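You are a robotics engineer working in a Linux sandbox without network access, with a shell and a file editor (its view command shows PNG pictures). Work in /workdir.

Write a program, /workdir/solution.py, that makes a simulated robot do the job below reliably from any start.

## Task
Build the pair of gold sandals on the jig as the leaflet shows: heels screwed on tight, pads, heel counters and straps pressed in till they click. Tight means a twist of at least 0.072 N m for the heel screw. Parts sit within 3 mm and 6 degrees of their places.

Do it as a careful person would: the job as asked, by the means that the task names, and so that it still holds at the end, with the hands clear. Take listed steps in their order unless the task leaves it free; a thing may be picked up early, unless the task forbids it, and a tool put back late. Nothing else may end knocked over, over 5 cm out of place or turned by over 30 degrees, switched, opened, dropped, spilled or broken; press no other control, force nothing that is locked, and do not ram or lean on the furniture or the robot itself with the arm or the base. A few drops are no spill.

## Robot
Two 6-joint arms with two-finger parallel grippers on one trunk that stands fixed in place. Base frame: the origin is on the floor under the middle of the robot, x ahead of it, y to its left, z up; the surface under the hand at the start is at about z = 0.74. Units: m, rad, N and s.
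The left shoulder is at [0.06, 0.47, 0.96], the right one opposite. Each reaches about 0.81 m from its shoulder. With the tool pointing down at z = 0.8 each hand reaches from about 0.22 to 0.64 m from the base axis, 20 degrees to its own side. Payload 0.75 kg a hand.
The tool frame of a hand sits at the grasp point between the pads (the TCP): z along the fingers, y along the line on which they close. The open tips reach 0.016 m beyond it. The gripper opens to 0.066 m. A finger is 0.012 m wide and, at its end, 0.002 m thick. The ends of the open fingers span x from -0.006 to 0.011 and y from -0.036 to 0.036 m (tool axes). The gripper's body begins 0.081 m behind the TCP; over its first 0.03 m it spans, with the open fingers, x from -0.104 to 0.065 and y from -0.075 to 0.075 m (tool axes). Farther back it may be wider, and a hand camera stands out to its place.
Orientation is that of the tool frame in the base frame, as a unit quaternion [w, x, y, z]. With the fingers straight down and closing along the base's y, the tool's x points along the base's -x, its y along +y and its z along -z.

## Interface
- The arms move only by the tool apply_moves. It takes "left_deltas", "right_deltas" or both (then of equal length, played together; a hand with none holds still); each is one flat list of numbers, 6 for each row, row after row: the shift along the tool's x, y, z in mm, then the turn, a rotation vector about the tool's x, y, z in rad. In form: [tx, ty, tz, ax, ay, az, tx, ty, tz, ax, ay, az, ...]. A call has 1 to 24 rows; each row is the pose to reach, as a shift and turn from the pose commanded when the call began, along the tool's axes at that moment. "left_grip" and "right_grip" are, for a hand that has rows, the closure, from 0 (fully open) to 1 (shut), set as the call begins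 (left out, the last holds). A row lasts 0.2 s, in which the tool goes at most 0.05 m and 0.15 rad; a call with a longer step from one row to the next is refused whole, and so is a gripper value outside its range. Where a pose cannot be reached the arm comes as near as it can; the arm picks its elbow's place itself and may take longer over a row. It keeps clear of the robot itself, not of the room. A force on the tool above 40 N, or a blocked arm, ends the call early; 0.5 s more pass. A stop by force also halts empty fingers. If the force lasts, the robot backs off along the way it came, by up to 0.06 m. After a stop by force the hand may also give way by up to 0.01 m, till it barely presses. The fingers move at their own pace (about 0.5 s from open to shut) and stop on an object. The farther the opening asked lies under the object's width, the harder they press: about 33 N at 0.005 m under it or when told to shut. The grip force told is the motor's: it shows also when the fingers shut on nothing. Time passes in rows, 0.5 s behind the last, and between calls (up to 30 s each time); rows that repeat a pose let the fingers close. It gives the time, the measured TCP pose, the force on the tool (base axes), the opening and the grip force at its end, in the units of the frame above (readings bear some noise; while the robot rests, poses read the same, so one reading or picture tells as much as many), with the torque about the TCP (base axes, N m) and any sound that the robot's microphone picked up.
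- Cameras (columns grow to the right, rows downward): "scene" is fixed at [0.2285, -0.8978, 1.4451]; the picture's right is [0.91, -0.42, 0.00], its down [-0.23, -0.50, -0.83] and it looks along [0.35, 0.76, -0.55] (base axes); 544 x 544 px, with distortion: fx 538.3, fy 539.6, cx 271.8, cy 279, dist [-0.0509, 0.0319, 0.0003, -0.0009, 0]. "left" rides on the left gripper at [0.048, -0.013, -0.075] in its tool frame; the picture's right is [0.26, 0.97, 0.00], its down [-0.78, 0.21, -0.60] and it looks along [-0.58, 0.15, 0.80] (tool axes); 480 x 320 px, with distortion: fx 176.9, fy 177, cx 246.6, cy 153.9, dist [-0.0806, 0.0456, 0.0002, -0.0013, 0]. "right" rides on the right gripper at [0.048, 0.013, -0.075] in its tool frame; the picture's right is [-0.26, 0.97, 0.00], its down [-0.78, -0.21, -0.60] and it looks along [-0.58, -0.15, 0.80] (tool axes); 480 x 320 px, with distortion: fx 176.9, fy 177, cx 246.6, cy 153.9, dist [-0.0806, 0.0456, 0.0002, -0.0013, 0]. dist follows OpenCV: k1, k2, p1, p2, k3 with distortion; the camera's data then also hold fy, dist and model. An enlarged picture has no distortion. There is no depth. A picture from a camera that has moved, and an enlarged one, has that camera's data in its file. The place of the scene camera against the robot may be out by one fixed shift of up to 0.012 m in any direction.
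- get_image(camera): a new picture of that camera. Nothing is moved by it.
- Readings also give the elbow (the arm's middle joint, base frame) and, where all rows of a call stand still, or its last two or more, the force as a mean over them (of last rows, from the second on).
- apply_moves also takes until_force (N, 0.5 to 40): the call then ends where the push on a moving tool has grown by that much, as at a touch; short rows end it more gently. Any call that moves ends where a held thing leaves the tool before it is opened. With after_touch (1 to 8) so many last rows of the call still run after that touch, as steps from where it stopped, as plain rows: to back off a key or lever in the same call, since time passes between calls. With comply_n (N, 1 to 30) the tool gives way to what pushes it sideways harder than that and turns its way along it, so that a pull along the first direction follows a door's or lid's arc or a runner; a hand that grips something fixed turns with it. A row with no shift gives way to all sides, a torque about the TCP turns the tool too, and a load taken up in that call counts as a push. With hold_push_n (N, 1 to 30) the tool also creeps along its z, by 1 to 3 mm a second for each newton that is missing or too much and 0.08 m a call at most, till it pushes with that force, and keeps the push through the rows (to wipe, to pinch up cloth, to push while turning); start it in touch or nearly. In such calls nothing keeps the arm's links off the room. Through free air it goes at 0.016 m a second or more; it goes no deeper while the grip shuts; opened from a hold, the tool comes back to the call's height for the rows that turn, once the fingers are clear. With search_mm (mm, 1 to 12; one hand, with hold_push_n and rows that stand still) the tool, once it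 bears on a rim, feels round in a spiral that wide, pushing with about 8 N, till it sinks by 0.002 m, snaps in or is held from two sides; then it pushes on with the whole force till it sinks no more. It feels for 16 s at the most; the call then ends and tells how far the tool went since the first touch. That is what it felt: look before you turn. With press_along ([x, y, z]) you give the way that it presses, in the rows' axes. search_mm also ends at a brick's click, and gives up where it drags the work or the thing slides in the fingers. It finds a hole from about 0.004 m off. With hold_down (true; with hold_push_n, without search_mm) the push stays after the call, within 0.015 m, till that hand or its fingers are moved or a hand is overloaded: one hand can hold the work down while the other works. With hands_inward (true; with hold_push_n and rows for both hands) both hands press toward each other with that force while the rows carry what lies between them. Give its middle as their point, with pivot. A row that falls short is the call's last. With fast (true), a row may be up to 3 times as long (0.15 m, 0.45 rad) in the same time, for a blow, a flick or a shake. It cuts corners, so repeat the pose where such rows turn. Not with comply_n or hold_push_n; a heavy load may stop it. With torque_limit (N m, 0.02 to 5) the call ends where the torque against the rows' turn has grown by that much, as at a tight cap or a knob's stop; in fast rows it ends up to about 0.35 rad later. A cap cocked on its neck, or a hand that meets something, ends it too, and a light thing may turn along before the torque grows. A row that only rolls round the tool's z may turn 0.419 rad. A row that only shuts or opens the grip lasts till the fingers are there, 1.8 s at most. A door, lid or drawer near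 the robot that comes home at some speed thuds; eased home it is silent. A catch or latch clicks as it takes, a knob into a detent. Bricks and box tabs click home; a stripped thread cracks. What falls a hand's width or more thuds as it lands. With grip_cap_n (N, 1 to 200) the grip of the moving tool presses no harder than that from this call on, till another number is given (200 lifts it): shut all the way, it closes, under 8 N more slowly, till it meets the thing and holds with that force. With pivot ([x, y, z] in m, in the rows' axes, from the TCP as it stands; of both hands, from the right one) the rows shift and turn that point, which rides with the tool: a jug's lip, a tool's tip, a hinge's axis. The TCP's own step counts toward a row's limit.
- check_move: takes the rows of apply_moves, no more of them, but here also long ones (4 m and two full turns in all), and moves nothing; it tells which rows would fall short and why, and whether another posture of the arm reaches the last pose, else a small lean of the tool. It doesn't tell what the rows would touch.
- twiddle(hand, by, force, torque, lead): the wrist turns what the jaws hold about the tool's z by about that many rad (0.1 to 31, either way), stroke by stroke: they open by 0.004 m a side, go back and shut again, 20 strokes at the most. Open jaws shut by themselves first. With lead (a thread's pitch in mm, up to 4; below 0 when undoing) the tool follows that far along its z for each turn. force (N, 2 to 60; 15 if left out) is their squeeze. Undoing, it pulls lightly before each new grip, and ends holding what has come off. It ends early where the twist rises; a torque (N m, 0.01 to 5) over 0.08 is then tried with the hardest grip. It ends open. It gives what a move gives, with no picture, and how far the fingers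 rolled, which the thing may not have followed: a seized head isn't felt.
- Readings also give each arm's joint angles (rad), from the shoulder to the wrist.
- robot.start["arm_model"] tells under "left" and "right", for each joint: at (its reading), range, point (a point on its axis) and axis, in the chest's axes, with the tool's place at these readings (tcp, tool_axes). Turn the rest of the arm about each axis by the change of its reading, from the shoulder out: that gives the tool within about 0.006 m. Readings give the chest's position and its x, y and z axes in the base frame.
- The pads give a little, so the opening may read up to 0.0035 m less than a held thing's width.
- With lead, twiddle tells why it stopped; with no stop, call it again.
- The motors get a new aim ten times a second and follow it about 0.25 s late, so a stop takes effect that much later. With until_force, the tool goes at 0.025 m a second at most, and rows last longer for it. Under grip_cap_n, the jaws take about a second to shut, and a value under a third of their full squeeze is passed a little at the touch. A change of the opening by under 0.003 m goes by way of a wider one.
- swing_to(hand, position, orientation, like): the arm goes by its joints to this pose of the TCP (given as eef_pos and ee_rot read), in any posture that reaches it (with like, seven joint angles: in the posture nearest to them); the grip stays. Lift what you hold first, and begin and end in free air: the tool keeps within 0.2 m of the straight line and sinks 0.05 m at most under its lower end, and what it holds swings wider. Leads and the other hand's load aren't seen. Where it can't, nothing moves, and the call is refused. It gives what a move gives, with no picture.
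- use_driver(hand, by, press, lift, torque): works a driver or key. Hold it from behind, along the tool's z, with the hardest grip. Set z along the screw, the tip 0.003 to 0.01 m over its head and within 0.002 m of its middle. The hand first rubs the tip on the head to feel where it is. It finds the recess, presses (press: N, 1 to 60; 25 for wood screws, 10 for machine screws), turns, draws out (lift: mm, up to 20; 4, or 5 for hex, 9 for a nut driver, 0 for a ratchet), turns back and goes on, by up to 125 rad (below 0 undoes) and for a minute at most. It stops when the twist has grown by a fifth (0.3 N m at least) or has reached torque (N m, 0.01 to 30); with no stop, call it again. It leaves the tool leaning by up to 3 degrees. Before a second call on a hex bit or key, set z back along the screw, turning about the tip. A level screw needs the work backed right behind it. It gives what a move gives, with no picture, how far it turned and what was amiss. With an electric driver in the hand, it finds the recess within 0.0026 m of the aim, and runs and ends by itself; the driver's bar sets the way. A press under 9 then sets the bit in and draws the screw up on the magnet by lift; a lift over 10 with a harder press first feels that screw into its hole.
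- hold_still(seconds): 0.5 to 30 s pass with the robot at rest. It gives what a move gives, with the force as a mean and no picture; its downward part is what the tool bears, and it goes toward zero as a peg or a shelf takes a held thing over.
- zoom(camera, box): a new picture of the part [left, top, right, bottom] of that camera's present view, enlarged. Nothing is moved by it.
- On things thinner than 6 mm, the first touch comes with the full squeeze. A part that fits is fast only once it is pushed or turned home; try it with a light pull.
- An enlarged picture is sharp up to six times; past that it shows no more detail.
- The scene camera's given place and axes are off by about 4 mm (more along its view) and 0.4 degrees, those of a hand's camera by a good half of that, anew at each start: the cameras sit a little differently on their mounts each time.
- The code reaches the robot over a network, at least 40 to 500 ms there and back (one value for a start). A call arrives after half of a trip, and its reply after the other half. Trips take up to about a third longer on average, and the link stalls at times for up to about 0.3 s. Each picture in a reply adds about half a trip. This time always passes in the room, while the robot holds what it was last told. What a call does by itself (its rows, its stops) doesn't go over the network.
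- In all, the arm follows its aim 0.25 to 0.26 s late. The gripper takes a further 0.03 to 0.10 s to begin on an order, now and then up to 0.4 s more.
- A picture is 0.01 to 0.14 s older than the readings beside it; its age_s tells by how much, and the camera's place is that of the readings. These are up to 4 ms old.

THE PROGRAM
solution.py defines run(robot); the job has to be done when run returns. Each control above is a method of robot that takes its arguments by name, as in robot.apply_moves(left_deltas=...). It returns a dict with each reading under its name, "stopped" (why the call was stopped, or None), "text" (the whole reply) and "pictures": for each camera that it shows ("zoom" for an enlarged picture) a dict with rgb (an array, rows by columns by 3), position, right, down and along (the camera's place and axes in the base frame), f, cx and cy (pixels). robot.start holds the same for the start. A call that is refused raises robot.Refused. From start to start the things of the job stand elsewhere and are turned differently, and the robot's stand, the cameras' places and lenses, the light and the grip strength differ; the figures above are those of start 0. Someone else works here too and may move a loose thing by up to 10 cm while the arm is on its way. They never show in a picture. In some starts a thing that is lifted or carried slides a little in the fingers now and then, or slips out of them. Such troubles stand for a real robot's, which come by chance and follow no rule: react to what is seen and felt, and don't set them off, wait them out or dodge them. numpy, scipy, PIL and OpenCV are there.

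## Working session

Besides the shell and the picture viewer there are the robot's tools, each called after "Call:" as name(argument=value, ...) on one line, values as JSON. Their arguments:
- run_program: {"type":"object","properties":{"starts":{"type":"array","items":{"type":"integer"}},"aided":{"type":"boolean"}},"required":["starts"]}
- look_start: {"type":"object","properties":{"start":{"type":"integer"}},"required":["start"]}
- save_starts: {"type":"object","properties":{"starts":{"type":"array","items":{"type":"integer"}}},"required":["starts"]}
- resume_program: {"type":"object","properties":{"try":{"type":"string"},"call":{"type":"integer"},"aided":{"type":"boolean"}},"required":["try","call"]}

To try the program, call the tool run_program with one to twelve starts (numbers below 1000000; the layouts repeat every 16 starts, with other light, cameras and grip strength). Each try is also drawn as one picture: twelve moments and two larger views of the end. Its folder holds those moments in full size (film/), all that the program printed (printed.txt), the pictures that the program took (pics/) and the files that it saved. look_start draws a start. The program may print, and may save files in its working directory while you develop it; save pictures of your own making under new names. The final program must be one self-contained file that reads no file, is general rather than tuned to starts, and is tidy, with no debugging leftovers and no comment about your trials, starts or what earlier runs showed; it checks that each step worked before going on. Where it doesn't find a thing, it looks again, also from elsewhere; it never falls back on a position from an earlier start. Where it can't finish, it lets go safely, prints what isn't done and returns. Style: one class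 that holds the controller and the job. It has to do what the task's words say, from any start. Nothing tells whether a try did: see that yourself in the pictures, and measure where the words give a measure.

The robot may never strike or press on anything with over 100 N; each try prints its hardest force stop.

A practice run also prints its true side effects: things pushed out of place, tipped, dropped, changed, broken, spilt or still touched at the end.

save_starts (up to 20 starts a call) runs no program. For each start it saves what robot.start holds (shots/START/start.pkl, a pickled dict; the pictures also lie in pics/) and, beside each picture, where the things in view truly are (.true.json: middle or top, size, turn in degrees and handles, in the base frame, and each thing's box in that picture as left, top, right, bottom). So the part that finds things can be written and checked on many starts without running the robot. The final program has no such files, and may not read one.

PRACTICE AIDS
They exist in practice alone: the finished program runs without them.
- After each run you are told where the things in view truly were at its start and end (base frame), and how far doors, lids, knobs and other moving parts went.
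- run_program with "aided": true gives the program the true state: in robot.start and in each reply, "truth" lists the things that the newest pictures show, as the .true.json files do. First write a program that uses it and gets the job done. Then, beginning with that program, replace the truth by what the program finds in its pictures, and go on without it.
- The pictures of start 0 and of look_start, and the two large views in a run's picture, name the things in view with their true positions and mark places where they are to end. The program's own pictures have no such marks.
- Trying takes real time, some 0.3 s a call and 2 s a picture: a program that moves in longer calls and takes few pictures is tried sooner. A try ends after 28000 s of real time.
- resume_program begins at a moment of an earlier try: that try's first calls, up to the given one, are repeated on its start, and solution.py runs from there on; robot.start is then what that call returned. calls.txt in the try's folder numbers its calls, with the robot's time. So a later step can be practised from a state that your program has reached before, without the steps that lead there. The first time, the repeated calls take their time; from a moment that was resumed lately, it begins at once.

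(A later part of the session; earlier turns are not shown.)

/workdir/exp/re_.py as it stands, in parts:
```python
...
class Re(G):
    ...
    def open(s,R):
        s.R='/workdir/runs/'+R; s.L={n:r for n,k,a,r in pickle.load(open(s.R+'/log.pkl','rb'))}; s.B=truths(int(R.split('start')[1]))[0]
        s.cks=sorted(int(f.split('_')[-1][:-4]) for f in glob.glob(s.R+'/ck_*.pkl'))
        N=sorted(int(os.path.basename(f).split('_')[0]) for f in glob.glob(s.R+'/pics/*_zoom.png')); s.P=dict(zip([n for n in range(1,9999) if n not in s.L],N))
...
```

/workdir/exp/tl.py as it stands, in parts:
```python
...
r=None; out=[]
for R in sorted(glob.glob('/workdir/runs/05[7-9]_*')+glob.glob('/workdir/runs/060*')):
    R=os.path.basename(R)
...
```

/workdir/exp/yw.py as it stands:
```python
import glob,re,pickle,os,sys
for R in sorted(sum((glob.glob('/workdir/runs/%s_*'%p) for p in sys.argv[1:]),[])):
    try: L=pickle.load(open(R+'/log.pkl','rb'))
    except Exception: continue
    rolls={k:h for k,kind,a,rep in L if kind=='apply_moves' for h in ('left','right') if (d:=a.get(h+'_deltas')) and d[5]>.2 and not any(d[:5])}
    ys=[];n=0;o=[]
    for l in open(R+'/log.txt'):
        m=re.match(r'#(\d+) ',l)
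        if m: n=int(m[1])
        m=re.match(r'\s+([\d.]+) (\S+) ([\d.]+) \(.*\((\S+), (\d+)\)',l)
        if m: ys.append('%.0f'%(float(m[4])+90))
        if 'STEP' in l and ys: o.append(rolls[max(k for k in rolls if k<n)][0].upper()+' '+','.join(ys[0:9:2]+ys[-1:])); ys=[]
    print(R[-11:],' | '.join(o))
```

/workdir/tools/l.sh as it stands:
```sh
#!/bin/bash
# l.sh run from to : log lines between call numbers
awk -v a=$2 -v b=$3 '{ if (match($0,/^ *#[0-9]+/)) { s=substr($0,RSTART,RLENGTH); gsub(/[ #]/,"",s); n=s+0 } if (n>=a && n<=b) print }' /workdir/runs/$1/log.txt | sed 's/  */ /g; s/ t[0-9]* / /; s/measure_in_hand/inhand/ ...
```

Call:
run_program(starts=[84,85,86,89,90,91,93,94,95,96,98,99], aided=true)

```text
start 84: the program ran to its end; ended at 2307 s after 1700 calls; force stops 0; side effects: none; picture: runs/063_start84/film.png
truly, at the start (base frame, m): block heel middle [0.509, 0.355, 0.765], turned -74.0 degrees; left sandal sole middle [0.455, 0.07, 0.775], turned -90.0 degrees; block heel middle [0.523, 0.173, 0.774], turned -39.0 degrees; right sandal sole middle [0.455, -0.29, 0.775], turned -90.0 degrees; heel screw middle [0.296, 0.021, 0.758], turned -4.0 degrees; heel pad middle [0.315, 0.175, 0.761], turned -90.0 degrees; heel counter middle [0.33, 0.336, 0.764], turned 120.0 degrees; wide strap middle [0.661, 0.195, 0.764], turned -150.0 degrees; bow strap middle [0.289, 0.117, 0.769], turned -107.0 degrees; heel screw middle [0.567, 0.371, 0.749], turned 107.0 degrees; heel pad middle [0.315, -0.395, 0.761], turned -90.0 degrees; heel counter middle [0.385, -0.416, 0.775], turned 123.0 degrees; wide strap middle [0.599, -0.472, 0.773], turned -91.0 degrees; bow strap middle [0.521, -0.418, 0.769], turned -96.0 degrees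; sandal jig middle [0.455, -0.11, 0.756], turned -90.0 degrees; sandal kit board middle [0.44, -0.11, 0.767], turned -90.0 degrees
truly, at the end (base frame, m): block heel middle [0.363, -0.056, 0.782], turned -88.0 degrees; left sandal sole middle [0.456, -0.055, 0.783], turned -90.0 degrees; block heel middle [0.363, -0.166, 0.782], turned -89.0 degrees; right sandal sole middle [0.456, -0.166, 0.783], turned -90.0 degrees; heel pad middle [0.365, -0.055, 0.814], turned -118.0 degrees; heel counter middle [0.356, -0.055, 0.828], turned -90.0 degrees; wide strap middle [0.489, -0.054, 0.783], turned 91.0 degrees; bow strap middle [0.533, -0.054, 0.779], turned -89.0 degrees; heel pad middle [0.365, -0.165, 0.814], turned -60.0 degrees; heel counter middle [0.357, -0.165, 0.828], turned -90.0 degrees; wide strap middle [0.489, -0.166, 0.783], turned -90.0 degrees; bow strap middle [0.533, -0.167, 0.779], turned 90.0 degrees; cross screwdriver middle [0.44, -0.488, 0.764], turned 0.0 degrees
left [] #239 the heel is not where it was|#1590 stopped in row 16 (right hand): the held thing left the tool cpu 155 real 4095

start 85: the program ran to its end; ended at 2526 s after 1594 calls; force stops 0; side effects: none; picture: runs/063_start85/film.png
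truly, at the start (base frame, m): block heel middle [0.635, 0.361, 0.765], turned 98.0 degrees; left sandal sole middle [0.555, 0.07, 0.775], turned -90.0 degrees; block heel middle [0.431, 0.237, 0.774], turned -65.0 degrees; right sandal sole middle [0.555, -0.29, 0.775], turned -90.0 degrees; heel screw middle [0.609, 0.296, 0.758], turned -1.0 degrees; heel pad middle [0.415, 0.175, 0.761], turned -90.0 degrees; heel counter middle [0.687, 0.162, 0.77], turned -90.0 degrees; wide strap middle [0.759, 0.269, 0.764], turned -158.0 degrees; bow strap middle [0.448, 0.332, 0.76], turned 29.0 degrees; heel screw middle [0.578, 0.288, 0.758], turned -132.0 degrees; heel pad middle [0.415, -0.395, 0.761], turned -90.0 degrees; heel counter middle [0.768, -0.39, 0.76], turned 62.0 degrees; wide strap middle [0.547, -0.407, 0.773], turned 64.0 degrees; bow strap middle [0.66, -0.395, 0.771], turned -90.0 degrees; sandal kit board middle [0.54, -0.11, 0.767], turned -90.0 degrees; sandal jig middle [0.555, -0.11, 0.756], turned -90.0 degrees
truly, at the end (base frame, m): block heel middle [0.462, -0.165, 0.782], turned -88.0 degrees; left sandal sole middle [0.555, -0.056, 0.783], turned -91.0 degrees; block heel middle [0.463, -0.055, 0.782], turned -86.0 degrees; right sandal sole middle [0.554, -0.165, 0.783], turned -90.0 degrees; heel pad middle [0.464, -0.054, 0.814], turned 53.0 degrees; heel counter middle [0.687, 0.162, 0.77], turned -90.0 degrees; wide strap middle [0.759, 0.269, 0.764], turned -158.0 degrees; bow strap middle [0.448, 0.332, 0.76], turned 29.0 degrees; heel screw middle [0.463, -0.165, 0.804], turned 158.0 degrees; heel pad middle [0.463, -0.165, 0.814], turned -75.0 degrees; heel counter middle [0.768, -0.39, 0.76], turned 62.0 degrees; wide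 strap middle [0.547, -0.407, 0.773], turned 64.0 degrees; bow strap middle [0.66, -0.395, 0.771], turned -90.0 degrees; sandal jig middle [0.555, -0.11, 0.756], turned -90.0 degrees; sandal kit board middle [0.54, -0.11, 0.767], turned -90.0 degrees; sandal leaflet middle [0.849, -0.031, 0.873], turned -92.0 degrees
left [('pad', ['left'])] #1245 the pad has not clicked in|#1274 the pad has not clicked in|#1303 the pad has not clicked in|#1335 the pad has not clicked in cpu 140 real 4225

start 86: the program ran to its end; ended at 2113 s after 1709 calls; force stops 0; side effects: none; picture: runs/063_start86/film.png
truly, at the start (base frame, m): block heel middle [0.339, 0.504, 0.765], turned -179.0 degrees; left sandal sole middle [0.405, 0.22, 0.775], turned -90.0 degrees; block heel middle [0.483, 0.546, 0.765], turned -64.0 degrees; right sandal sole middle [0.405, -0.14, 0.775], turned -90.0 degrees; heel screw middle [0.266, 0.382, 0.758], turned -14.0 degrees; heel pad middle [0.265, 0.325, 0.761], turned -90.0 degrees; heel counter middle [0.565, 0.545, 0.76], turned -173.0 degrees; wide strap middle [0.362, 0.415, 0.773], turned 53.0 degrees; bow strap middle [0.51, 0.379, 0.769], turned 127.0 degrees; heel screw middle [0.395, 0.349, 0.758], turned 162.0 degrees; heel pad middle [0.265, -0.245, 0.761], turned -90.0 degrees; heel counter middle [0.582, -0.271, 0.761], turned 153.0 degrees; wide strap middle [0.445, -0.257, 0.773], turned 158.0 degrees; bow strap middle [0.347, -0.296, 0.769], turned -178.0 degrees; sandal jig middle [0.405, 0.04, 0.756], turned -90.0 degrees; sandal kit board middle [0.39, 0.04, 0.767], turned -90.0 degrees
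truly, at the end (base frame, m): block heel middle [0.313, -0.015, 0.782], turned -92.0 degrees; left sandal sole middle [0.406, 0.094, 0.783], turned -91.0 degrees; block heel middle [0.313, 0.094, 0.782], turned -89.0 degrees; right sandal sole middle [0.405, -0.016, 0.783], turned -91.0 degrees; heel screw middle [0.315, 0.094, 0.804], turned -100.0 degrees; heel pad middle [0.315, 0.095, 0.814], turned -122.0 degrees; heel counter middle [0.307, 0.095, 0.828], turned -90.0 degrees; wide strap middle [0.439, 0.094, 0.783], turned -91.0 degrees; bow strap middle [0.483, 0.093, 0.779], turned 90.0 degrees; heel pad middle [0.314, -0.015, 0.814], turned -77.0 degrees; heel counter middle [0.306, -0.015, 0.828], turned -91.0 degrees; wide strap middle [0.438, -0.016, 0.783], turned -91.0 degrees; bow strap middle [0.482, -0.017, 0.779], turned -90.0 degrees; cross screwdriver middle [0.39, -0.338, 0.764], turned 0.0 degrees
left []  cpu 152 real 4159

start 89: the program ran to its end; ended at 2522 s after 1594 calls; force stops 0; side effects: none; picture: runs/063_start89/film.png
truly, at the start (base frame, m): block heel middle [0.59, 0.418, 0.76], turned 179.0 degrees; left sandal sole middle [0.455, 0.12, 0.775], turned -90.0 degrees; block heel middle [0.682, 0.217, 0.765], turned 72.0 degrees; right sandal sole middle [0.455, -0.24, 0.775], turned -90.0 degrees; heel screw middle [0.3, 0.156, 0.758], turned 115.0 degrees; heel pad middle [0.315, 0.225, 0.761], turned -90.0 degrees; heel counter middle [0.359, 0.44, 0.76], turned -147.0 degrees; wide strap middle [0.538, 0.21, 0.76], turned -61.0 degrees; bow strap middle [0.531, 0.401, 0.76], turned 86.0 degrees; heel screw middle [0.282, 0.326, 0.758], turned 28.0 degrees; heel pad middle [0.315, -0.345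, 0.761], turned -90.0 degrees; heel counter middle [0.583, -0.418, 0.77], turned -94.0 degrees; wide strap middle [0.48, -0.345, 0.775], turned -90.0 degrees; bow strap middle [0.609, -0.365, 0.753], turned 11.0 degrees; sandal jig middle [0.455, -0.06, 0.756], turned -90.0 degrees; sandal kit board middle [0.44, -0.06, 0.767], turned -90.0 degrees
truly, at the end (base frame, m): block heel middle [0.363, -0.116, 0.782], turned -90.0 degrees; left sandal sole middle [0.456, -0.005, 0.783], turned -90.0 degrees; block heel middle [0.363, -0.005, 0.782], turned -90.0 degrees; right sandal sole middle [0.456, -0.116, 0.783], turned -90.0 degrees; heel pad middle [0.365, -0.005, 0.814], turned -63.0 degrees; heel counter middle [0.357, -0.005, 0.828], turned -90.0 degrees; wide strap middle [0.489, -0.005, 0.783], turned -90.0 degrees; bow strap middle [0.531, 0.401, 0.76], turned 86.0 degrees; heel pad middle [0.365, -0.116, 0.814], turned -76.0 degrees; heel counter middle [0.357, -0.116, 0.828], turned -91.0 degrees; wide strap middle [0.489, -0.116, 0.783], turned -90.0 degrees; bow strap middle [0.612, -0.366, 0.753], turned 14.0 degrees; sandal jig middle [0.456, -0.06, 0.756], turned -90.0 degrees; sandal kit board middle [0.44, -0.06, 0.767], turned -90.0 degrees; red heater lead middle [0.59, 0.52, 0.743]; red heater plug middle [0.694, 0.496, 0.747], turned -90.0 degrees
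left [('bow', ['left', 'right'])]  cpu 213 real 4244

start 90: the program ran to its end; ended at 2465 s after 1625 calls; force stops 1, the hardest at 40 N; side effects: none; picture: runs/063_start90/film.png
truly, at the start (base frame, m): block heel middle [0.637, 0.227, 0.765], turned -137.0 degrees; left sandal sole middle [0.405, 0.12, 0.775], turned -90.0 degrees; block heel middle [0.438, 0.407, 0.765], turned -25.0 degrees; right sandal sole middle [0.405, -0.24, 0.775], turned -90.0 degrees; heel screw middle [0.298, 0.355, 0.758], turned -122.0 degrees; heel pad middle [0.265, 0.225, 0.761], turned -90.0 degrees; heel counter middle [0.343, 0.388, 0.76], turned 41.0 degrees; wide strap middle [0.548, 0.352, 0.753], turned 93.0 degrees; bow strap middle [0.592, 0.323, 0.747], turned 93.0 degrees; heel screw middle [0.383, 0.242, 0.758], turned -37.0 degrees; heel pad middle [0.265, -0.345, 0.761], turned -90.0 degrees; heel counter middle [0.34, -0.345, 0.775], turned -90.0 degrees; wide strap middle [0.429, -0.372, 0.773], turned -158.0 degrees; bow strap middle [0.621, -0.421, 0.747], turned 47.0 degrees; sandal jig middle [0.405, -0.06, 0.756], turned -90.0 degrees; sandal kit board middle [0.39, -0.06, 0.767], turned -90.0 degrees
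truly, at the end (base frame, m): block heel middle [0.314, -0.116, 0.782], turned -88.0 degrees; left sandal sole middle [0.406, -0.006, 0.783], turned -90.0 degrees; block heel middle [0.314, -0.006, 0.782], turned -91.0 degrees; right sandal sole middle [0.407, -0.116, 0.783], turned -91.0 degrees; heel pad middle [0.315, -0.006, 0.814], turned -114.0 degrees; heel counter middle [0.343, 0.388, 0.76], turned 41.0 degrees; wide strap middle [0.549, 0.352, 0.753], turned 95.0 degrees; bow strap middle [0.593, 0.323, 0.747], turned 93.0 degrees; heel screw middle [0.316, -0.115, 0.804], turned -115.0 degrees; heel pad middle [0.269, -0.27, 0.753], turned -84.0 degrees; wide strap middle [0.43, -0.372, 0.773], turned -158.0 degrees; bow strap middle [0.621, -0.421, 0.747], turned 47.0 degrees; sandal kit board middle [0.391, -0.06, 0.767], turned -90.0 degrees; sandal jig middle [0.407, -0.06, 0.756], turned -90.0 degrees; cross screwdriver middle [0.391, -0.438, 0.764], turned 0.0 degrees; sandal leaflet middle [0.719, -0.054, 0.873], turned -98.0 degrees
left [('screw', ['right'])] #764 stopped in row 1 (right hand): the force on the tool passed  cpu 112 real 4214

start 91: the program ran to its end; ended at 2194 s after 1526 calls; force stops 0; side effects: none; picture: runs/063_start91/film.png
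truly, at the start (base frame, m): block heel middle [0.412, 0.444, 0.765], turned -4.0 degrees; left sandal sole middle [0.505, 0.12, 0.775], turned -90.0 degrees; block heel middle [0.718, 0.243, 0.761], turned 45.0 degrees; right sandal sole middle [0.505, -0.24, 0.775], turned -90.0 degrees; heel screw middle [0.409, 0.181, 0.758], turned -120.0 degrees; heel pad middle [0.365, 0.225, 0.761], turned -90.0 degrees; heel counter middle [0.388, 0.314, 0.77], turned -60.0 degrees; wide strap middle [0.651, 0.401, 0.764], turned -80.0 degrees; bow strap middle [0.322, 0.266, 0.755], turned 91.0 degrees; heel screw middle [0.302, 0.113, 0.749], turned -92.0 degrees; heel pad middle [0.365, -0.345, 0.761], turned -90.0 degrees; heel counter middle [0.464, -0.352, 0.775], turned -86.0 degrees; wide strap middle [0.627, -0.338, 0.773], turned -79.0 degrees; bow strap middle [0.694, -0.35, 0.76], turned -54.0 degrees; sandal kit board middle [0.49, -0.06, 0.767], turned -90.0 degrees; sandal jig middle [0.505, -0.06, 0.756], turned -90.0 degrees
truly, at the end (base frame, m): block heel middle [0.413, -0.006, 0.782], turned -87.0 degrees; left sandal sole middle [0.506, -0.006, 0.783], turned -91.0 degrees; block heel middle [0.413, -0.116, 0.782], turned -89.0 degrees; right sandal sole middle [0.505, -0.116, 0.783], turned -91.0 degrees; heel pad middle [0.415, -0.005, 0.814], turned -107.0 degrees; heel counter middle [0.406, -0.005, 0.828], turned -91.0 degrees; wide strap middle [0.539, -0.006, 0.783], turned -91.0 degrees; bow strap middle [0.583, -0.007, 0.779], turned -91.0 degrees; heel pad middle [0.414, -0.115, 0.814], turned -58.0 degrees; heel counter middle [0.406, -0.115, 0.828], turned -91.0 degrees; wide strap middle [0.538, -0.117, 0.783], turned -91.0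 degrees; bow strap middle [0.582, -0.117, 0.779], turned -91.0 degrees; cross screwdriver middle [0.49, -0.438, 0.764], turned 0.0 degrees
left []  cpu 146 real 3924

start 93: the program ran to its end; ended at 2485 s after 1722 calls; force stops 1, the hardest at 43 N; side effects: none; picture: runs/063_start93/film.png
truly, at the start (base frame, m): block heel middle [0.677, 0.341, 0.765], turned 48.0 degrees; left sandal sole middle [0.455, 0.17, 0.775], turned -90.0 degrees; block heel middle [0.641, 0.478, 0.765], turned -146.0 degrees; right sandal sole middle [0.455, -0.19, 0.775], turned -90.0 degrees; heel screw middle [0.384, 0.227, 0.758], turned 52.0 degrees; heel pad middle [0.315, 0.275, 0.761], turned -90.0 degrees; heel counter middle [0.449, 0.361, 0.77], turned 114.0 degrees; wide strap middle [0.359, 0.467, 0.764], turned -139.0 degrees; bow strap middle [0.635, 0.261, 0.76], turned -111.0 degrees; heel screw middle [0.29, 0.325, 0.758], turned -150.0 degrees; heel pad middle [0.315, -0.295, 0.761], turned -90.0 degrees; heel counter middle [0.39, -0.295, 0.775], turned -90.0 degrees; wide strap middle [0.48, -0.295, 0.775], turned -90.0 degrees; bow strap middle [0.632, -0.328, 0.76], turned -110.0 degrees; sandal jig middle [0.455, -0.01, 0.756], turned -90.0 degrees; sandal kit board middle [0.44, -0.01, 0.767], turned -90.0 degrees
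truly, at the end (base frame, m): block heel middle [0.363, -0.065, 0.782], turned -91.0 degrees; left sandal sole middle [0.456, 0.044, 0.783], turned -90.0 degrees; block heel middle [0.363, 0.045, 0.782], turned -89.0 degrees; right sandal sole middle [0.455, -0.066, 0.783], turned -90.0 degrees; heel pad middle [0.365, 0.045, 0.814], turned -107.0 degrees; heel counter middle [0.49, 0.382, 0.769], turned 154.0 degrees; wide strap middle [0.359, 0.467, 0.764], turned -139.0 degrees; bow strap middle [0.635, 0.261, 0.76], turned -111.0 degrees; heel pad middle [0.315, -0.295, 0.761], turned -90.0 degrees; heel counter middle [0.39, -0.295, 0.775], turned -90.0 degrees; wide strap middle [0.48, -0.295, 0.775], turned -90.0 degrees; bow strap middle [0.632, -0.328, 0.76], turned -110.0 degrees; red heater lead middle [0.59, 0.57, 0.743]; red heater plug middle [0.694, 0.546, 0.747], turned -90.0 degrees; white probe lead middle [0.59, 0.669, 0.743]; sandal kit board middle [0.44, -0.01, 0.767], turned -90.0 degrees
left [('pad', ['left', 'right'])] #298 a part has slipped out of the fingers|#1225 stopped in row 18 (left hand): the force on the tool passed |#1533 the pad is not where it was cpu 172 real 4201

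start 94: the program ran to its end; ended at 2261 s after 1668 calls; force stops 0; side effects: none; picture: runs/063_start94/film.png
truly, at the start (base frame, m): block heel middle [0.474, 0.218, 0.774], turned 41.0 degrees; left sandal sole middle [0.405, 0.12, 0.775], turned -90.0 degrees; block heel middle [0.524, 0.403, 0.765], turned -49.0 degrees; right sandal sole middle [0.405, -0.24, 0.775], turned -90.0 degrees; heel pad middle [0.265, 0.225, 0.761], turned -90.0 degrees; heel counter middle [0.412, 0.402, 0.76], turned 93.0 degrees; wide strap middle [0.211, 0.157, 0.754], turned 55.0 degrees; bow strap middle [0.295, 0.305, 0.769], turned -78.0 degrees; heel pad middle [0.265, -0.345, 0.761], turned -90.0 degrees; heel counter middle [0.243, -0.249, 0.77], turned 116.0 degrees; wide strap middle [0.435, -0.357, 0.773], turned -6.0 degrees; bow strap middle [0.589, -0.399, 0.747], turned 173.0 degrees; sandal jig middle [0.405, -0.06, 0.756], turned -90.0 degrees; sandal kit board middle [0.39, -0.06, 0.767], turned -90.0 degrees; cross screwdriver middle [0.39, -0.438, 0.764], turned 0.0 degrees; sandal leaflet middle [0.703, -0.076, 0.873], turned -87.0 degrees
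truly, at the end (base frame, m): block heel middle [0.313, -0.114, 0.782], turned -88.0 degrees; left sandal sole middle [0.406, -0.005, 0.783], turned -91.0 degrees; right sandal sole middle [0.405, -0.115, 0.783], turned -91.0 degrees; heel screw middle [0.314, -0.114, 0.804], turned -134.0 degrees; heel pad middle [0.315, -0.003, 0.814], turned -90.0 degrees; heel counter middle [0.412, 0.402, 0.76], turned 93.0 degrees; wide strap middle [0.208, 0.157, 0.754], turned 55.0 degrees; bow strap middle [0.295, 0.305, 0.769], turned -78.0 degrees; heel pad middle [0.314, -0.114, 0.815], turned -1.0 degrees; heel counter middle [0.243, -0.248, 0.77], turned 116.0 degrees; wide strap middle [0.435, -0.357, 0.773], turned -6.0 degrees; bow strap middle [0.589, -0.399, 0.747], turned 173.0 degrees; sandal kit board middle [0.39, -0.06, 0.767], turned -90.0 degrees; sandal jig middle [0.406, -0.06, 0.756], turned -90.0 degrees; cross screwdriver middle [0.39, -0.438, 0.764], turned 0.0 degrees; sandal leaflet middle [0.703, -0.076, 0.873], turned -87.0 degrees
left [('pad', ['right'])] #1597 the pad does not go in cpu 123 real 4216

start 95: the program ran to its end; ended at 2008 s after 1404 calls; force stops 0; side effects: sd strap0 is still touched; picture: runs/063_start95/film.png
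truly, at the start (base frame, m): block heel middle [0.466, 0.318, 0.774], turned -45.0 degrees; left sandal sole middle [0.555, 0.12, 0.775], turned -90.0 degrees; block heel middle [0.511, 0.434, 0.765], turned -163.0 degrees; right sandal sole middle [0.555, -0.24, 0.775], turned -90.0 degrees; heel screw middle [0.6, 0.411, 0.749], turned 18.0 degrees; heel pad middle [0.415, 0.225, 0.761], turned -90.0 degrees; heel counter middle [0.615, 0.3, 0.77], turned 103.0 degrees; wide strap middle [0.676, 0.41, 0.764], turned 161.0 degrees; bow strap middle [0.621, 0.191, 0.769], turned 5.0 degrees; heel screw middle [0.388, 0.001, 0.758], turned 131.0 degrees; heel pad middle [0.415, -0.345, 0.761], turned -90.0 degrees; heel counter middle [0.49, -0.345, 0.775], turned -90.0 degrees; wide strap middle [0.542, -0.33, 0.757], turned 82.0 degrees; bow strap middle [0.647, -0.374, 0.77], turned 1.0 degrees; sandal kit board middle [0.54, -0.06, 0.767], turned -90.0 degrees; sandal jig middle [0.555, -0.06, 0.756], turned -90.0 degrees
truly, at the end (base frame, m): block heel middle [0.463, -0.115, 0.782], turned -88.0 degrees; left sandal sole middle [0.555, -0.005, 0.783], turned -91.0 degrees; block heel middle [0.463, -0.004, 0.782], turned -89.0 degrees; right sandal sole middle [0.555, -0.114, 0.783], turned -90.0 degrees; heel pad middle [0.464, -0.003, 0.814], turned -104.0 degrees; heel counter middle [0.456, -0.003, 0.828], turned -91.0 degrees; wide strap middle [0.453, 0.078, 0.881], turned 156.0 degrees; bow strap middle [0.621, 0.191, 0.769], turned 5.0 degrees; heel pad middle [0.464, -0.114, 0.814], turned -59.0 degrees; heel counter middle [0.456, -0.114, 0.828], turned -90.0 degrees; wide strap middle [0.588, -0.006, 0.783], turned -91.0 degrees; sandal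 kit board middle [0.54, -0.06, 0.767], turned -90.0 degrees; sandal jig middle [0.556, -0.06, 0.756], turned -90.0 degrees; sandal leaflet middle [0.857, -0.012, 0.873], turned -86.0 degrees
left [('wide', ['right'])] #1290 the fingers missed the wide cpu 153 real 4194

start 96: the program ran to its end; ended at 2345 s after 1773 calls; force stops 0; side effects: none; picture: runs/063_start96/film.png
truly, at the start (base frame, m): block heel middle [0.626, 0.349, 0.774], turned 47.0 degrees; left sandal sole middle [0.505, 0.12, 0.775], turned -90.0 degrees; block heel middle [0.478, 0.409, 0.765], turned 120.0 degrees; right sandal sole middle [0.505, -0.24, 0.775], turned -90.0 degrees; heel screw middle [0.58, 0.246, 0.758], turned 8.0 degrees; heel pad middle [0.365, 0.225, 0.761], turned -90.0 degrees; heel counter middle [0.384, 0.288, 0.77], turned 166.0 degrees; wide strap middle [0.571, 0.42, 0.764], turned 160.0 degrees; bow strap middle [0.667, 0.193, 0.753], turned -148.0 degrees; heel pad middle [0.365, -0.345, 0.761], turned -90.0 degrees; heel counter middle [0.326, -0.271, 0.769], turned 138.0 degrees; wide strap middle [0.589, -0.323, 0.773], turned -94.0 degrees; bow strap middle [0.74, -0.474, 0.747], turned 43.0 degrees; sandal jig middle [0.505, -0.06, 0.756], turned -90.0 degrees; sandal kit board middle [0.49, -0.06, 0.767], turned -90.0 degrees; red heater lead middle [0.64, 0.52, 0.743]
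truly, at the end (base frame, m): block heel middle [0.414, -0.115, 0.782], turned -89.0 degrees; left sandal sole middle [0.506, -0.005, 0.783], turned -90.0 degrees; block heel middle [0.413, -0.005, 0.782], turned -88.0 degrees; right sandal sole middle [0.506, -0.115, 0.783], turned -91.0 degrees; heel pad middle [0.415, -0.004, 0.814], turned -135.0 degrees; heel counter middle [0.407, -0.004, 0.828], turned -90.0 degrees; wide strap middle [0.539, -0.005, 0.783], turned 90.0 degrees; bow strap middle [0.667, 0.193, 0.753], turned -148.0 degrees; heel pad middle [0.415, -0.114, 0.814], turned 49.0 degrees; heel counter middle [0.407, -0.114, 0.828], turned -91.0 degrees; wide strap middle [0.539, -0.116, 0.783], turned -91.0 degrees; bow strap middle [0.583, -0.005, 0.779], turned 90.0 degrees; sandal jig middle [0.506, -0.06, 0.756], turned -90.0 degrees; sandal kit board middle [0.49, -0.06, 0.767], turned -90.0 degrees; sandal leaflet middle [0.797, -0.054, 0.873], turned -86.0 degrees; red heater plug middle [0.744, 0.496, 0.747], turned -90.0 degrees
left [('bow', ['right'])] #298 a part has slipped out of the fingers|#831 the screw is not where it was|#1604 the fingers missed the wide cpu 185 real 4209

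start 98: the program ran to its end; ended at 2358 s after 1859 calls; force stops 0; side effects: sd pad1 is still touched; picture: runs/063_start98/film.png
truly, at the start (base frame, m): block heel middle [0.519, 0.273, 0.774], turned 74.0 degrees; left sandal sole middle [0.455, 0.12, 0.775], turned -90.0 degrees; block heel middle [0.675, 0.286, 0.765], turned 104.0 degrees; right sandal sole middle [0.455, -0.24, 0.775], turned -90.0 degrees; heel screw middle [0.381, 0.46, 0.749], turned 172.0 degrees; heel pad middle [0.315, 0.225, 0.761], turned -90.0 degrees; heel counter middle [0.443, 0.275, 0.77], turned -120.0 degrees; wide strap middle [0.6, 0.401, 0.764], turned -121.0 degrees; bow strap middle [0.402, 0.372, 0.758], turned 65.0 degrees; heel pad middle [0.315, -0.345, 0.761], turned -90.0 degrees; heel counter middle [0.678, -0.392, 0.76], turned 83.0 degrees; wide strap middle [0.424, -0.34, 0.773], turned 106.0 degrees; bow strap middle [0.56, -0.324, 0.769], turned -15.0 degrees; sandal jig middle [0.455, -0.06, 0.756], turned -90.0 degrees; sandal kit board middle [0.44, -0.06, 0.767], turned -90.0 degrees; cross screwdriver middle [0.44, -0.438, 0.764], turned 0.0 degrees
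truly, at the end (base frame, m): block heel middle [0.363, -0.115, 0.782], turned -88.0 degrees; left sandal sole middle [0.455, -0.006, 0.783], turned -91.0 degrees; block heel middle [0.363, -0.006, 0.782], turned -89.0 degrees; right sandal sole middle [0.455, -0.115, 0.783], turned -90.0 degrees; heel pad middle [0.364, -0.005, 0.814], turned -105.0 degrees; heel counter middle [0.443, 0.275, 0.77], turned -120.0 degrees; wide strap middle [0.6, 0.401, 0.764], turned -121.0 degrees; bow strap middle [0.402, 0.373, 0.757], turned 65.0 degrees; heel screw middle [0.365, -0.115, 0.804], turned -87.0 degrees; heel pad middle [0.368, -0.114, 0.828], turned -150.0 degrees; heel counter middle [0.678, -0.392, 0.76], turned 83.0 degrees; wide strap middle [0.424, -0.34, 0.773], turned 106.0 degrees; bow strap middle [0.56, -0.324, 0.769], turned -15.0 degrees; sandal kit board middle [0.44, -0.06, 0.767], turned -90.0 degrees; sandal jig middle [0.456, -0.06, 0.756], turned -90.0 degrees; cross screwdriver middle [0.44, -0.438, 0.764], turned 0.0 degrees
left [('pad', ['right'])] #288 a part has slipped out of the fingers|#1433 the pad is not where it was|#1602 the pad does not go in|#1744 the pad does not go in cpu 133 real 4190

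start 99: the program ran to its end; ended at 2613 s after 1539 calls; force stops 0; side effects: sd pad1 is still touched; picture: runs/063_start99/film.png
truly, at the start (base frame, m): block heel middle [0.638, 0.436, 0.765], turned 118.0 degrees; left sandal sole middle [0.505, 0.12, 0.775], turned -90.0 degrees; block heel middle [0.557, 0.451, 0.765], turned -5.0 degrees; right sandal sole middle [0.505, -0.24, 0.775], turned -90.0 degrees; heel screw middle [0.523, 0.402, 0.749], turned 12.0 degrees; heel pad middle [0.365, 0.225, 0.761], turned -90.0 degrees; heel counter middle [0.393, 0.298, 0.77], turned -127.0 degrees; wide strap middle [0.61, 0.198, 0.773], turned 159.0 degrees; bow strap middle [0.319, 0.159, 0.755], turned 141.0 degrees; heel screw middle [0.571, 0.358, 0.758], turned -36.0 degrees; heel pad middle [0.365, -0.345, 0.761], turned -90.0 degrees; heel counter middle [0.333, -0.254, 0.77], turned -169.0 degrees; wide strap middle [0.702, -0.372, 0.764], turned 139.0 degrees; bow strap middle [0.625, -0.322, 0.769], turned 92.0 degrees; sandal jig middle [0.505, -0.06, 0.756], turned -90.0 degrees; sandal kit board middle [0.49, -0.06, 0.767], turned -90.0 degrees
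truly, at the end (base frame, m): block heel middle [0.413, -0.005, 0.782], turned -89.0 degrees; left sandal sole middle [0.505, -0.006, 0.783], turned -91.0 degrees; block heel middle [0.413, -0.116, 0.782], turned -88.0 degrees; right sandal sole middle [0.505, -0.116, 0.783], turned -91.0 degrees; heel pad middle [0.414, -0.005, 0.814], turned -61.0 degrees; heel counter middle [0.394, 0.298, 0.77], turned -127.0 degrees; wide strap middle [0.61, 0.198, 0.773], turned 159.0 degrees; bow strap middle [0.316, 0.158, 0.753], turned 146.0 degrees; heel screw middle [0.415, -0.116, 0.804], turned -117.0 degrees; heel pad middle [0.41, 0.095, 0.876], turned -20.0 degrees; heel counter middle [0.333, -0.254, 0.77], turned -169.0 degrees; wide strap middle [0.702, -0.372, 0.764], turned 139.0 degrees; bow strap middle [0.625, -0.322, 0.769], turned 92.0 degrees; sandal kit board middle [0.49, -0.06, 0.767], turned -90.0 degrees; sandal jig middle [0.506, -0.061, 0.756], turned -90.0 degrees; sandal leaflet middle [0.806, 0.023, 0.873], turned -94.0 degrees
left [('pad', ['right'])] #1197 the pad has not clicked in|#1270 the pad has not clicked in|#1298 the pad has not clicked in|#1324 the pad has not clicked in|#1354 the pad has not clicked in cpu 119 real 4214
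```

```bash
cd /workdir/exp; sed -i "s#sorted(glob.glob('/workdir/runs/05\[7-9\]_\*')+glob.glob('/workdir/runs/060\*'))#sorted(glob.glob('/workdir/runs/'+sys.argv[1]+'*'))#" tl.py; python yw.py 063; cat > ev.py <<'E'
import glob,re,sys
for R in sorted(glob.glob('/workdir/runs/'+sys.argv[1]+'*')):
    o=[];on=False
    for l in open(R+'/log.txt'):
        if m:=re.search(r'sits screw (\w+) \[(.*?)\]',l):
            v=m[2].split()
            if float(v[2])<-3: o.append('%s[%s %s]'%(m[1][0],v[0],v[1]))
        if m:=re.search(r"STEP (\w+) \['(\w+)'",l):
            on=m[1]=='pad'
            if on: o.append('|'+m[2][0])
        if on and 'heard' in l: o+=['S' if w=='snap' else 'P' for w in re.findall('snap|pop',l)]
        elif 'pop' in l: o.append('(P)')
        if on and 'REDO' in l: o.append(' REDO ')
        if on and 'pinch' in l: o.append('^')
        if on and l.startswith('Mishap') and 'clicked' not in l: o.append(' <%s> '%l[12:34].strip())
    print(R[-2:],''.join(o))
E
python ev.py 063
```

```text
063_start84 R -1,2,2,1,2,2 | R 1,1,1,1,1,1
063_start85 R 1,1,3,2,2,2 | R 0,1,2,1,4,4 | R 5,4,4
063_start86 R 1,1,-1,-1,-1,-2 | L 0,0,1,1,1,1 | R -1,-2,-2
063_start89 R 0,-1,-2,-1,0,-1 | R 2,0,0,0,0,0
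063_start90 R 0,-3,-2,0,2,2 | R 2,2 | R 0,0,2,-1,-1,-1 | R 2,2,2
063_start91 R 1,1,1,1,3,2 | R -1,-1,0,0,2,1
063_start93 R -1,2,-1,-2,-1,-1 | L 0,1,1,1,1,1
063_start94 R 1,2,1,1,2,2 | L 0,1,0,1,2,2 | R 2,2,2,2
063_start95 R 0,0,0,1,1,1 | R -1,0,-1,1,1,1
063_start96 R 0,1,0,-1,1,1 | R 0,-1,1,1,1,1 | R 2,1,1,1
063_start98 R -3,-2,2,1,2,2 | R 2,1,1,0,1,1 | R 2,2,2
063_start99 R 2,1,1,0,1,1 | R 1,1,2,2,1,2 | R 2,2,2
84 l[0. -0.6]r[-0.4 -0.8]|l^S|r^S
85 r[0.1 -0.9]l[0. -1.]|l^SP|lSP|lSP|lSP|lSP|lS^Pl[-0.1 -1.3]|l^S|r^PS|lSP
86 r[0.4 0.2]l[0. -0.7]|lr[0.4 0.1]|l^S|r^S
89 r[0.3 -0.2]l[0.3 -0.6]|l^S|r^S
90 r[0.3 -0.9]l[0.5 0.4]|lr[0.3 -1.]|l^^^S|r^SP|r REDO S^P
91 l[0.5 -1.3]r[0.6 -1.3]|l^SP|lS|r^SP|rS
93 r[0.4 -0.3]l[0.4 -0.9]|l^SP|l REDO ^S <ped in row 18 (left ha> |l^ <pad is not where it wa> ^
94 r[0.5 -1.]l[0. -0.8]|l^S|r^SP|r REDO ^r[0.5 -1.3]|r^^ <pad does not go in> |r^^SP
95 l[0.5 -0.9]r[0.5 -1.]|l^S|r^S
96 r[0.3 -0.4]l[0.2 -0.9]|l^S|r^SP|r REDO ^r[0.6 -1.2]|r^S
98 r[0.4 -1.1]l[0.4 -1.1]|l^S|r^SP|r REDO ^r[0.5 -1.3]|r^ <pad is not where it wa> ^|r^^ <pad does not go in> |r^ <pad does not go in> |r^
99 r[0.3 -1.3]l[0.5 -1.4]|l^SP|lSP|lS|r^SP|rSP|rSP|rSP|rSP|r^r[0.4 -1.3]|r^^
```

```bash
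cd /workdir/exp; cat p2.py; grep -v "meas\|creep\|push" ../runs/062_start69/log.txt | cut -c1-150 | sed 's/  */ /g' | head -40; for r in ../runs/055_* ../runs/056_*; do grep -E '^\s+[0-9.]+ \S+ [0-9.]+ \(' $r/log.txt | sed -E 's/ +/ /g; s/\(\[[^]]*\],//' | awk '{printf "%s:%s ", $1,$6} END{print ""}' | tr -d ',('; done
```

```text
from go import *
from p1 import lift,wait
ARGS=[]
def run(robot):
    s=G(robot); s.B=truths(69)[0]; s.load('/workdir/runs/060_start69/ck_1228.pkl'); out=sys.stdout; sys.stdout=open('log.txt','w',1)
    try:
      for side in ('left','right'):
        screw=s.shoes[side]['screw']; arm,axes=s.over_screw(screw); over=pose(world(screw)[:3,3],axes)@pose(-SPINDLE)
        arm.task,arm.opening='turning',.018; s.approach(arm,shifted(over,.016*EZ),over,arm.opening); s.roll(arm,1.4-rolled(arm))
        s.settle(arm,s.on_screw(arm,axes,side,OVER_HEAD),(2,2.5),SPINDLE,2); arms=s.watch(arm,s.screw_hole(side)+np.outer((2,5,8),MM*EZ),screw)
        def state(tag):
            s.find_head(arms,side); print(side[0],tag,(screw.local[:2,3]*1e3).round(1),'screw',s.near('screw',screw)[1],'heel',s.near('heel',screw)[1]+90,'sole',s.near(side+' sole',screw)[1]+90,file=out)
        s.find_head(arms,side); state('start'); t0=s.robot.last['clock']; nb=side=='right'
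        while True:
            bad=screw.local[1,3]<-.75*MM
            if s.robot.last['clock']-t0>270+120*bad: break
            v=('ease','plain')[nb%2] if bad else 'back'; nb+=bad
            if s.take_head(arm,axes,side):
                pt=apply(tool_at(arm,arm.joints),SPINDLE); way=1.3*axes[:,2]*(1,1,0)+.04*EX-EZ
                try:
                    s.roll(arm,-3.0)
                    if v!='plain':
                        s.follow(arm,[arm.joints],.004,force=2*EZ,point=pt); s.roll(arm,.13 if v=='ease' else -.06); s.follow(arm,[arm.joints],.004,force=13*way,point=pt)
                    s.snap(arms[-1],world(screw)[:3,3],.05); print('   mid',s.near('screw',screw)[1],s.near('heel',screw)[1]+90,end='; ',file=out)
                    s.roll(arm,3.6)
                except RuntimeError as e: print(str(e)[:60],file=out)
            s.follow(arm,[arm.joints],.004,arm.opening); s.glide(arm,s.on_screw(arm,axes,side,OVER_HEAD),.004)
            if not arm.aim_known: s.swing(arm,arm.joints)
            s.roll(arm,1.4-rolled(arm)); state(v)
        s.back_off(arm,.025); arm.task=None
      for side in ('left','right'):
        s.advance()
      print('pads',[sh['pad'].fast for sh in s.shoes.values() if 'pad' in sh],file=out)
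    except Exception: print(traceback.format_exc()[-300:],file=out)
    sys.stdout=out; pickle.dump(s.robot.log,open('log.pkl','wb'))
 off 0.1 -0.3
 off -0.2 0.3
 off 0.0 -0.9
 off 0.2 -1.1
 off -0.1 0.1
 off -1.1 -0.9
 off 0.1 -0.0
 off 0.1 -1.0
 off 0.3 -0.5
 off -0.1 -1.5
 off -0.2 -1.6
 off -0.7 -1.6
 off 0.1 -1.5
 off -0.7 -0.5
 off 0.8 -0.6
 off -0.4 -0.8
 off -0.7 -0.7
 off -1.0 0.5
 off -0.4 -1.2
#1826 t2127 STEP pad ['left', 'right']
#1826 t2127 plan pad 2.3 l29/t34
#1826 t2127 plan pad 0.9 r29/t0
#1826 t2127 plan pad 2.3 l29/t34
#1832 t2145 pinch left pad gap 28.0 of 29.0 27.2 [-0.9 1. -0.9]
 #1863 apply_moves: heard: snap
 #1864 apply_moves: heard: pop
#1868 t2185 sits pad left [ 0.2 -0.5 0.1 0.2 0.7 -0. ] False ([-73, 55, 74], -59.0, 0)
#1868 t2185 STEP pad ['left', 'right']
 #1878 apply_moves: heard: snap
```

```bash
cd /workdir/exp; ../tools/l.sh 063_start98 1270 1610 210 | grep -v "find_head\|look_over\| over \|off " | head -64; echo; ../tools/l.sh 063_start90 735 766 200; echo; ../tools/l.sh 063_start93 1195 1226 170
```

```text
 #1272 apply_moves: heard: snap
#1272 creep 13 (0.8 -0.3 7.7|2)(0.7 -0.7 6.3|2)(-0.3 0.0 5.3|2)(-0.4 -0.1 3.6|2)(-0.4 -0.3 3.4|4)(-0.3 -0.2 3.1|5)(-0.3 -0.6 1.4|2)(-0.3 -0.6 1.3|4)(-0.3 -0.7 0.6|4)
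 #1273 apply_moves: heard: pop
#1277 meas gauge 2 0.80 [0.1 0.5 -0.4 -0.1 -0.1 3.7]
#1277 sits pad right [0.2 -0.4 0. 0.1 0.3 0. ] False ([-76, -55, 74], -75.0, 0)
#1277 STEP pad ['right']
#1277 REDO
#1277 plan pad 1.8 r29/t0
#1280 meas close_in 1 0.88 [1.2 -0.8 -0.8 0.4 -0.8 -0. ]
#1286 pinch right pad gap 27.8 of 29.0 32.3 [0.3 -0.3 -0.8]
#1289 meas inhand 1 0.95 [-0.5 0. -0.2 -0. 0.5 -0.3]
 lean 0
#1321 creep 16 (-0.6 -0.4 0.3|1)(-0.5 -0.3 -0.5|0)(-0.4 -0.3 -1.0|2)(-0.3 -0.1 -1.0|1)(-0.3 -0.1 -1.7|2)(0.0 0.3 -1.7|5)(0.1 0.4 -1.8|7)(0.2 0.5 -1.8|8)(0.4 1.3 -1.9|17)
 36.8 0 7.5 ([-75, -55, 64], -80.0, 0) (-88.0, 0)
#1350 creep 17 (1.1 0.5 1.6|2)(-0.1 -1.1 0.2|1)(-0.3 -1.0 -0.9|1)(0.3 -0.3 -1.1|3)(0.6 0.0 -1.2|2)(0.5 0.0 -1.4|2)(0.4 0.1 -1.6|6)(0.8 0.3 -1.5|9)(0.8 0.4 -1.6|11)
 38.6 0 7.8 ([-76, -56, 64], -81.0, 1) (-88.0, 1)
#1376 creep 15 (-0.6 -0.2 1.1|2)(-0.7 -0.5 -0.2|2)(-0.5 -0.5 -0.8|2)(-0.4 -0.5 -1.3|3)(-0.3 -0.4 -1.5|2)(-0.2 -0.3 -1.5|4)(-0.1 -0.0 -1.7|6)(0.3 0.5 -1.8|10)(0.4 0.7 -1.9|10)
 39.4 0 7.5 ([-75, -56, 64], -81.0, 0) (-88.0, 0)
 alike 0.98
#1401 creep 14 (-0.8 -1.0 1.6|1)(-1.3 -1.1 -0.0|2)(-0.9 -0.8 -0.6|1)(-0.7 -0.6 -1.4|2)(0.2 0.7 -1.7|2)(0.5 1.0 -1.8|7)(0.6 1.1 -1.8|8)(0.6 1.3 -2.0|11)(0.8 1.7 -1.9|13)
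 40.3 0 8.0 ([-75, -56, 64], -88.0, 0) (-88.0, 0)
 alike 0.95
#1415 meas gauge 2 0.81 [0. -0.3 -0.2 -0.1 0. -0.1]
#1415 sits screw right [0.5 -1.3 -5.4 0.1 -0. 0. ] False ([-76, -56, 64], -87.0, 0)
#1431 examine [-120. -341. 13.] ('pad', ([-120., -340., 10.]), 'up 1.00')
#1431 STEP pad ['right']
#1431 plan pad 1.7 r29/t0
#1433 meas close_in 1 0.00 [0. 0. 0. 0. 0. 0.]
#1433 pinch right pad gap 41.8 of 29.0 0.1 [0.1 0.8 -46.1]
Mishap: the pad is not where it was
#1433 MISHAP ['advance', 'advance', 'fetch', 'pick', 'pinch_part', 'pinch_part', 'close_in']
#1448 examine [-120. -340. 12.] ('pad', ([-102., -301., 15.]), 'up -1.00')
#1448 STEP pad ['right']
#1448 plan pad 6.5 r29/t180>l29/t34
#1451 meas close_in 1 0.95 [0. -0.2 -0.4 -0. -0.3 0.1]
#1458 pinch right pad gap 27.7 of 29.0 32.7 [-0.3 0.3 -0.8]
#1461 meas inhand 1 0.90 [0.3 -0.4 0.8 2. 0.4 0.3]
#1461 plan pad 5.4 r28/t178>l29/t34
#1464 meas inhand 1 0.80 [-0.2 -0. 0. 0. 0.5 -0. ]
#1466 meas close_in 1 0.91 [0.4 -0.5 0.4 0.2 -0.2 0.1]
#1474 pinch left pad gap 27.7 of 29.0 33.2 [-0.2 0.2 0.5]
#1480 meas inhand 1 0.88 [0.2 0.2 -0.3 0.6 1.3 -0.4]
#1483 meas inhand 1 0.91 [0.2 -0.1 -0.1 -0.3 -0.1 1.1]
#1487 meas gauge 2 0.91 [-0.5 1. 0.7 1.4 0.2 -0.7]
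#1503 creep 15 (0.1 -1.4 5.3|9)(0.3 -1.1 5.1|7)(0.3 -0.9 5.2|6)(0.4 -0.9 5.2|5)(0.4 -0.7 5.2|5)(0.3 -0.4 5.2|6)(-0.5 0.9 5.4|6)(-0.5 0.8 5.1|8)(-0.5 0.8 5.3|6)
#1506 meas gauge 2 0.92 [-0.1 -0. 0.1 -0. 0.1 -0.9]
#1525 creep 18 (-0.8 -0.3 5.4|4)(-0.8 -0.3 5.4|4)(-0.7 -0.3 5.4|5)(-0.6 -0.4 5.4|4)(-0.5 -0.4 5.2|4)(-0.4 -0.4 5.2|4)(-0.3 -0.3 5.2|4)(-0.2 -0.3 5.2|7)(2.2 0.8 5.4|4)
#1528 meas gauge 2 0.91 [-0.2 0. -0.6 0.1 -0.1 -1.6]
#1531 meas gauge 2 0.90 [0.6 0.2 -0. -0. -0.1 -0.4]
#1549 creep 17 (1.0 -0.3 4.8|4)(0.9 -0.3 4.8|5)(1.0 -0.3 4.8|4)(0.9 -0.4 4.8|6)(0.9 -0.4 4.8|6)(0.5 -0.1 4.8|5)(0.5 -0.1 4.9|4)(0.4 0.1 4.9|6)(0.3 0.2 4.9|4)
#1552 meas gauge 2 0.93 [-0. 0.1 -0.2 0.1 -0. -0.8]
#1555 meas gauge 2 0.91 [-0.1 -0.2 0.2 -0.1 0.1 -1.5]
#1574 creep 18 (0.7 -0.6 5.1|6)(0.4 0.0 5.2|5)(-0.5 0.7 5.2|7)(-0.6 1.0 5.2|3)(-0.7 1.0 5.2|4)(-0.9 1.2 5.2|4)(-0.8 0.9 5.1|5)(-0.1 -0.2 5.1|5)(-0.1 -0.3 5.0|6)
#1577 meas gauge 2 0.92 [0.3 -0. -0. 0.1 -0.1 -0.5]
#1596 creep 18 (0.2 -0.6 5.1|3)(0.3 -0.8 5.1|5)(0.3 -1.0 5.0|7)(0.4 -1.0 5.0|7)(0.4 -0.9 5.0|5)(0.4 -0.8 5.0|6)(0.1 0.1 5.3|6)(-0.2 0.3 5.2|5)(-0.1 0.2 5.2|6)
Mishap: the pad does not go in
#1602 MISHAP ['advance', 'advance', 'insert']

#736 creep 17 (-0.2 -0.3 0.6|1)(-0.4 -0.7 0.0|2)(-0.5 -0.7 -0.5|2)(-0.6 -1.1 -1.4|4)(-0.6 -1.1 -1.4|5)(-0.5 -1.0 -1.5|7)(-0.5 -0.7 -1.5|8)(-0.4 -0.1 -1.5|19)(-0.1 0.2 -1.6|18)
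 off 0.2 0.1
 40.3 0 7.9 ([-75, -56, 64], -85.0, 1) (-88.0, 1)
#745 meas find_head 2 0.88 [-0.1 0.1 -0.1 0.1 -0.1 -0.3]
 alike 0.10
#762 creep 15 (0.1 -0.8 1.4|2)(-0.3 -0.6 0.0|1)(-0.1 -0.3 0.1|1)(0.1 0.2 -0.9|2)(1.2 1.0 -1.0|3)(1.3 1.3 -1.2|3)(1.4 1.4 -1.3|6)(1.6 1.9 -1.5|10)(1.7 2.2 -1.5|13)
 off -0.6 2.7
 #764 apply_moves: stopped in row 1 (right hand): the force on the tool passed its limit at 40 N (the readings are from after the stop); the commanded pose is now the measured one
Mishap: stopped in row 1 (right hand): the force on the tool passed its limit at 40 N (the readings are from after the stop); the commanded pose is now the measured one
#764 MISHAP ['advance', 'advance', 'tighten', 'stroke', 'take_head', 'grip', 'send', 'play']

 #1207 apply_moves: heard: snap
#1207 creep 16 (-0.8 -0.3 4.3|2)(-0.9 -0.0 4.1|2)(-0.4 0.3 3.1|1)(0.2 -0.5 3.2|3)(-0.2 -0.2 1.8|2)(-0.1 -0.2 1.5|3)(-0.2 -0.1 1.2|2)(0.2 -0.3 1.0|3)(-0.1 -0.1 0.6|3)
 #1208 apply_moves: heard: pop
#1212 meas gauge 2 0.79 [-0.3 -0.7 -0.7 -0.1 0.5 -0.6]
#1212 sits pad left [0.5 -0.4 -0.2 -0.6 0.6 0. ] False ([-76, 55, 74], -107.0, 0)
#1212 STEP pad ['left', 'right']
#1212 REDO
#1212 plan pad 2.0 l29/t0
#1215 meas close_in 1 0.87 [1.1 0.3 0.1 -0.6 -0.3 0. ]
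#1221 pinch left pad gap 27.2 of 29.0 33.4 [0.1 -0.1 -1. ]
 #1222 apply_moves: heard: snap
#1224 meas inhand 1 0.80 [-0.2 -0.2 0.6 -2.4 -0.3 -0.1]
 #1225 apply_moves: stopped in row 18 (left hand): the force on the tool passed its limit at 43 N (the readings are from after the stop); the commanded pose is now the me
Mishap: stopped in row 18 (left hand): the force on the tool passed its limit at 43 N (the readings are from after the stop); the commanded pose is now the measured one
#1225 MISHAP ['advance', 'advance', 'press', 'centre_screw', 'put_down', 'approach', 'approach', 'travel', 'follow', 'send', 'play']
```

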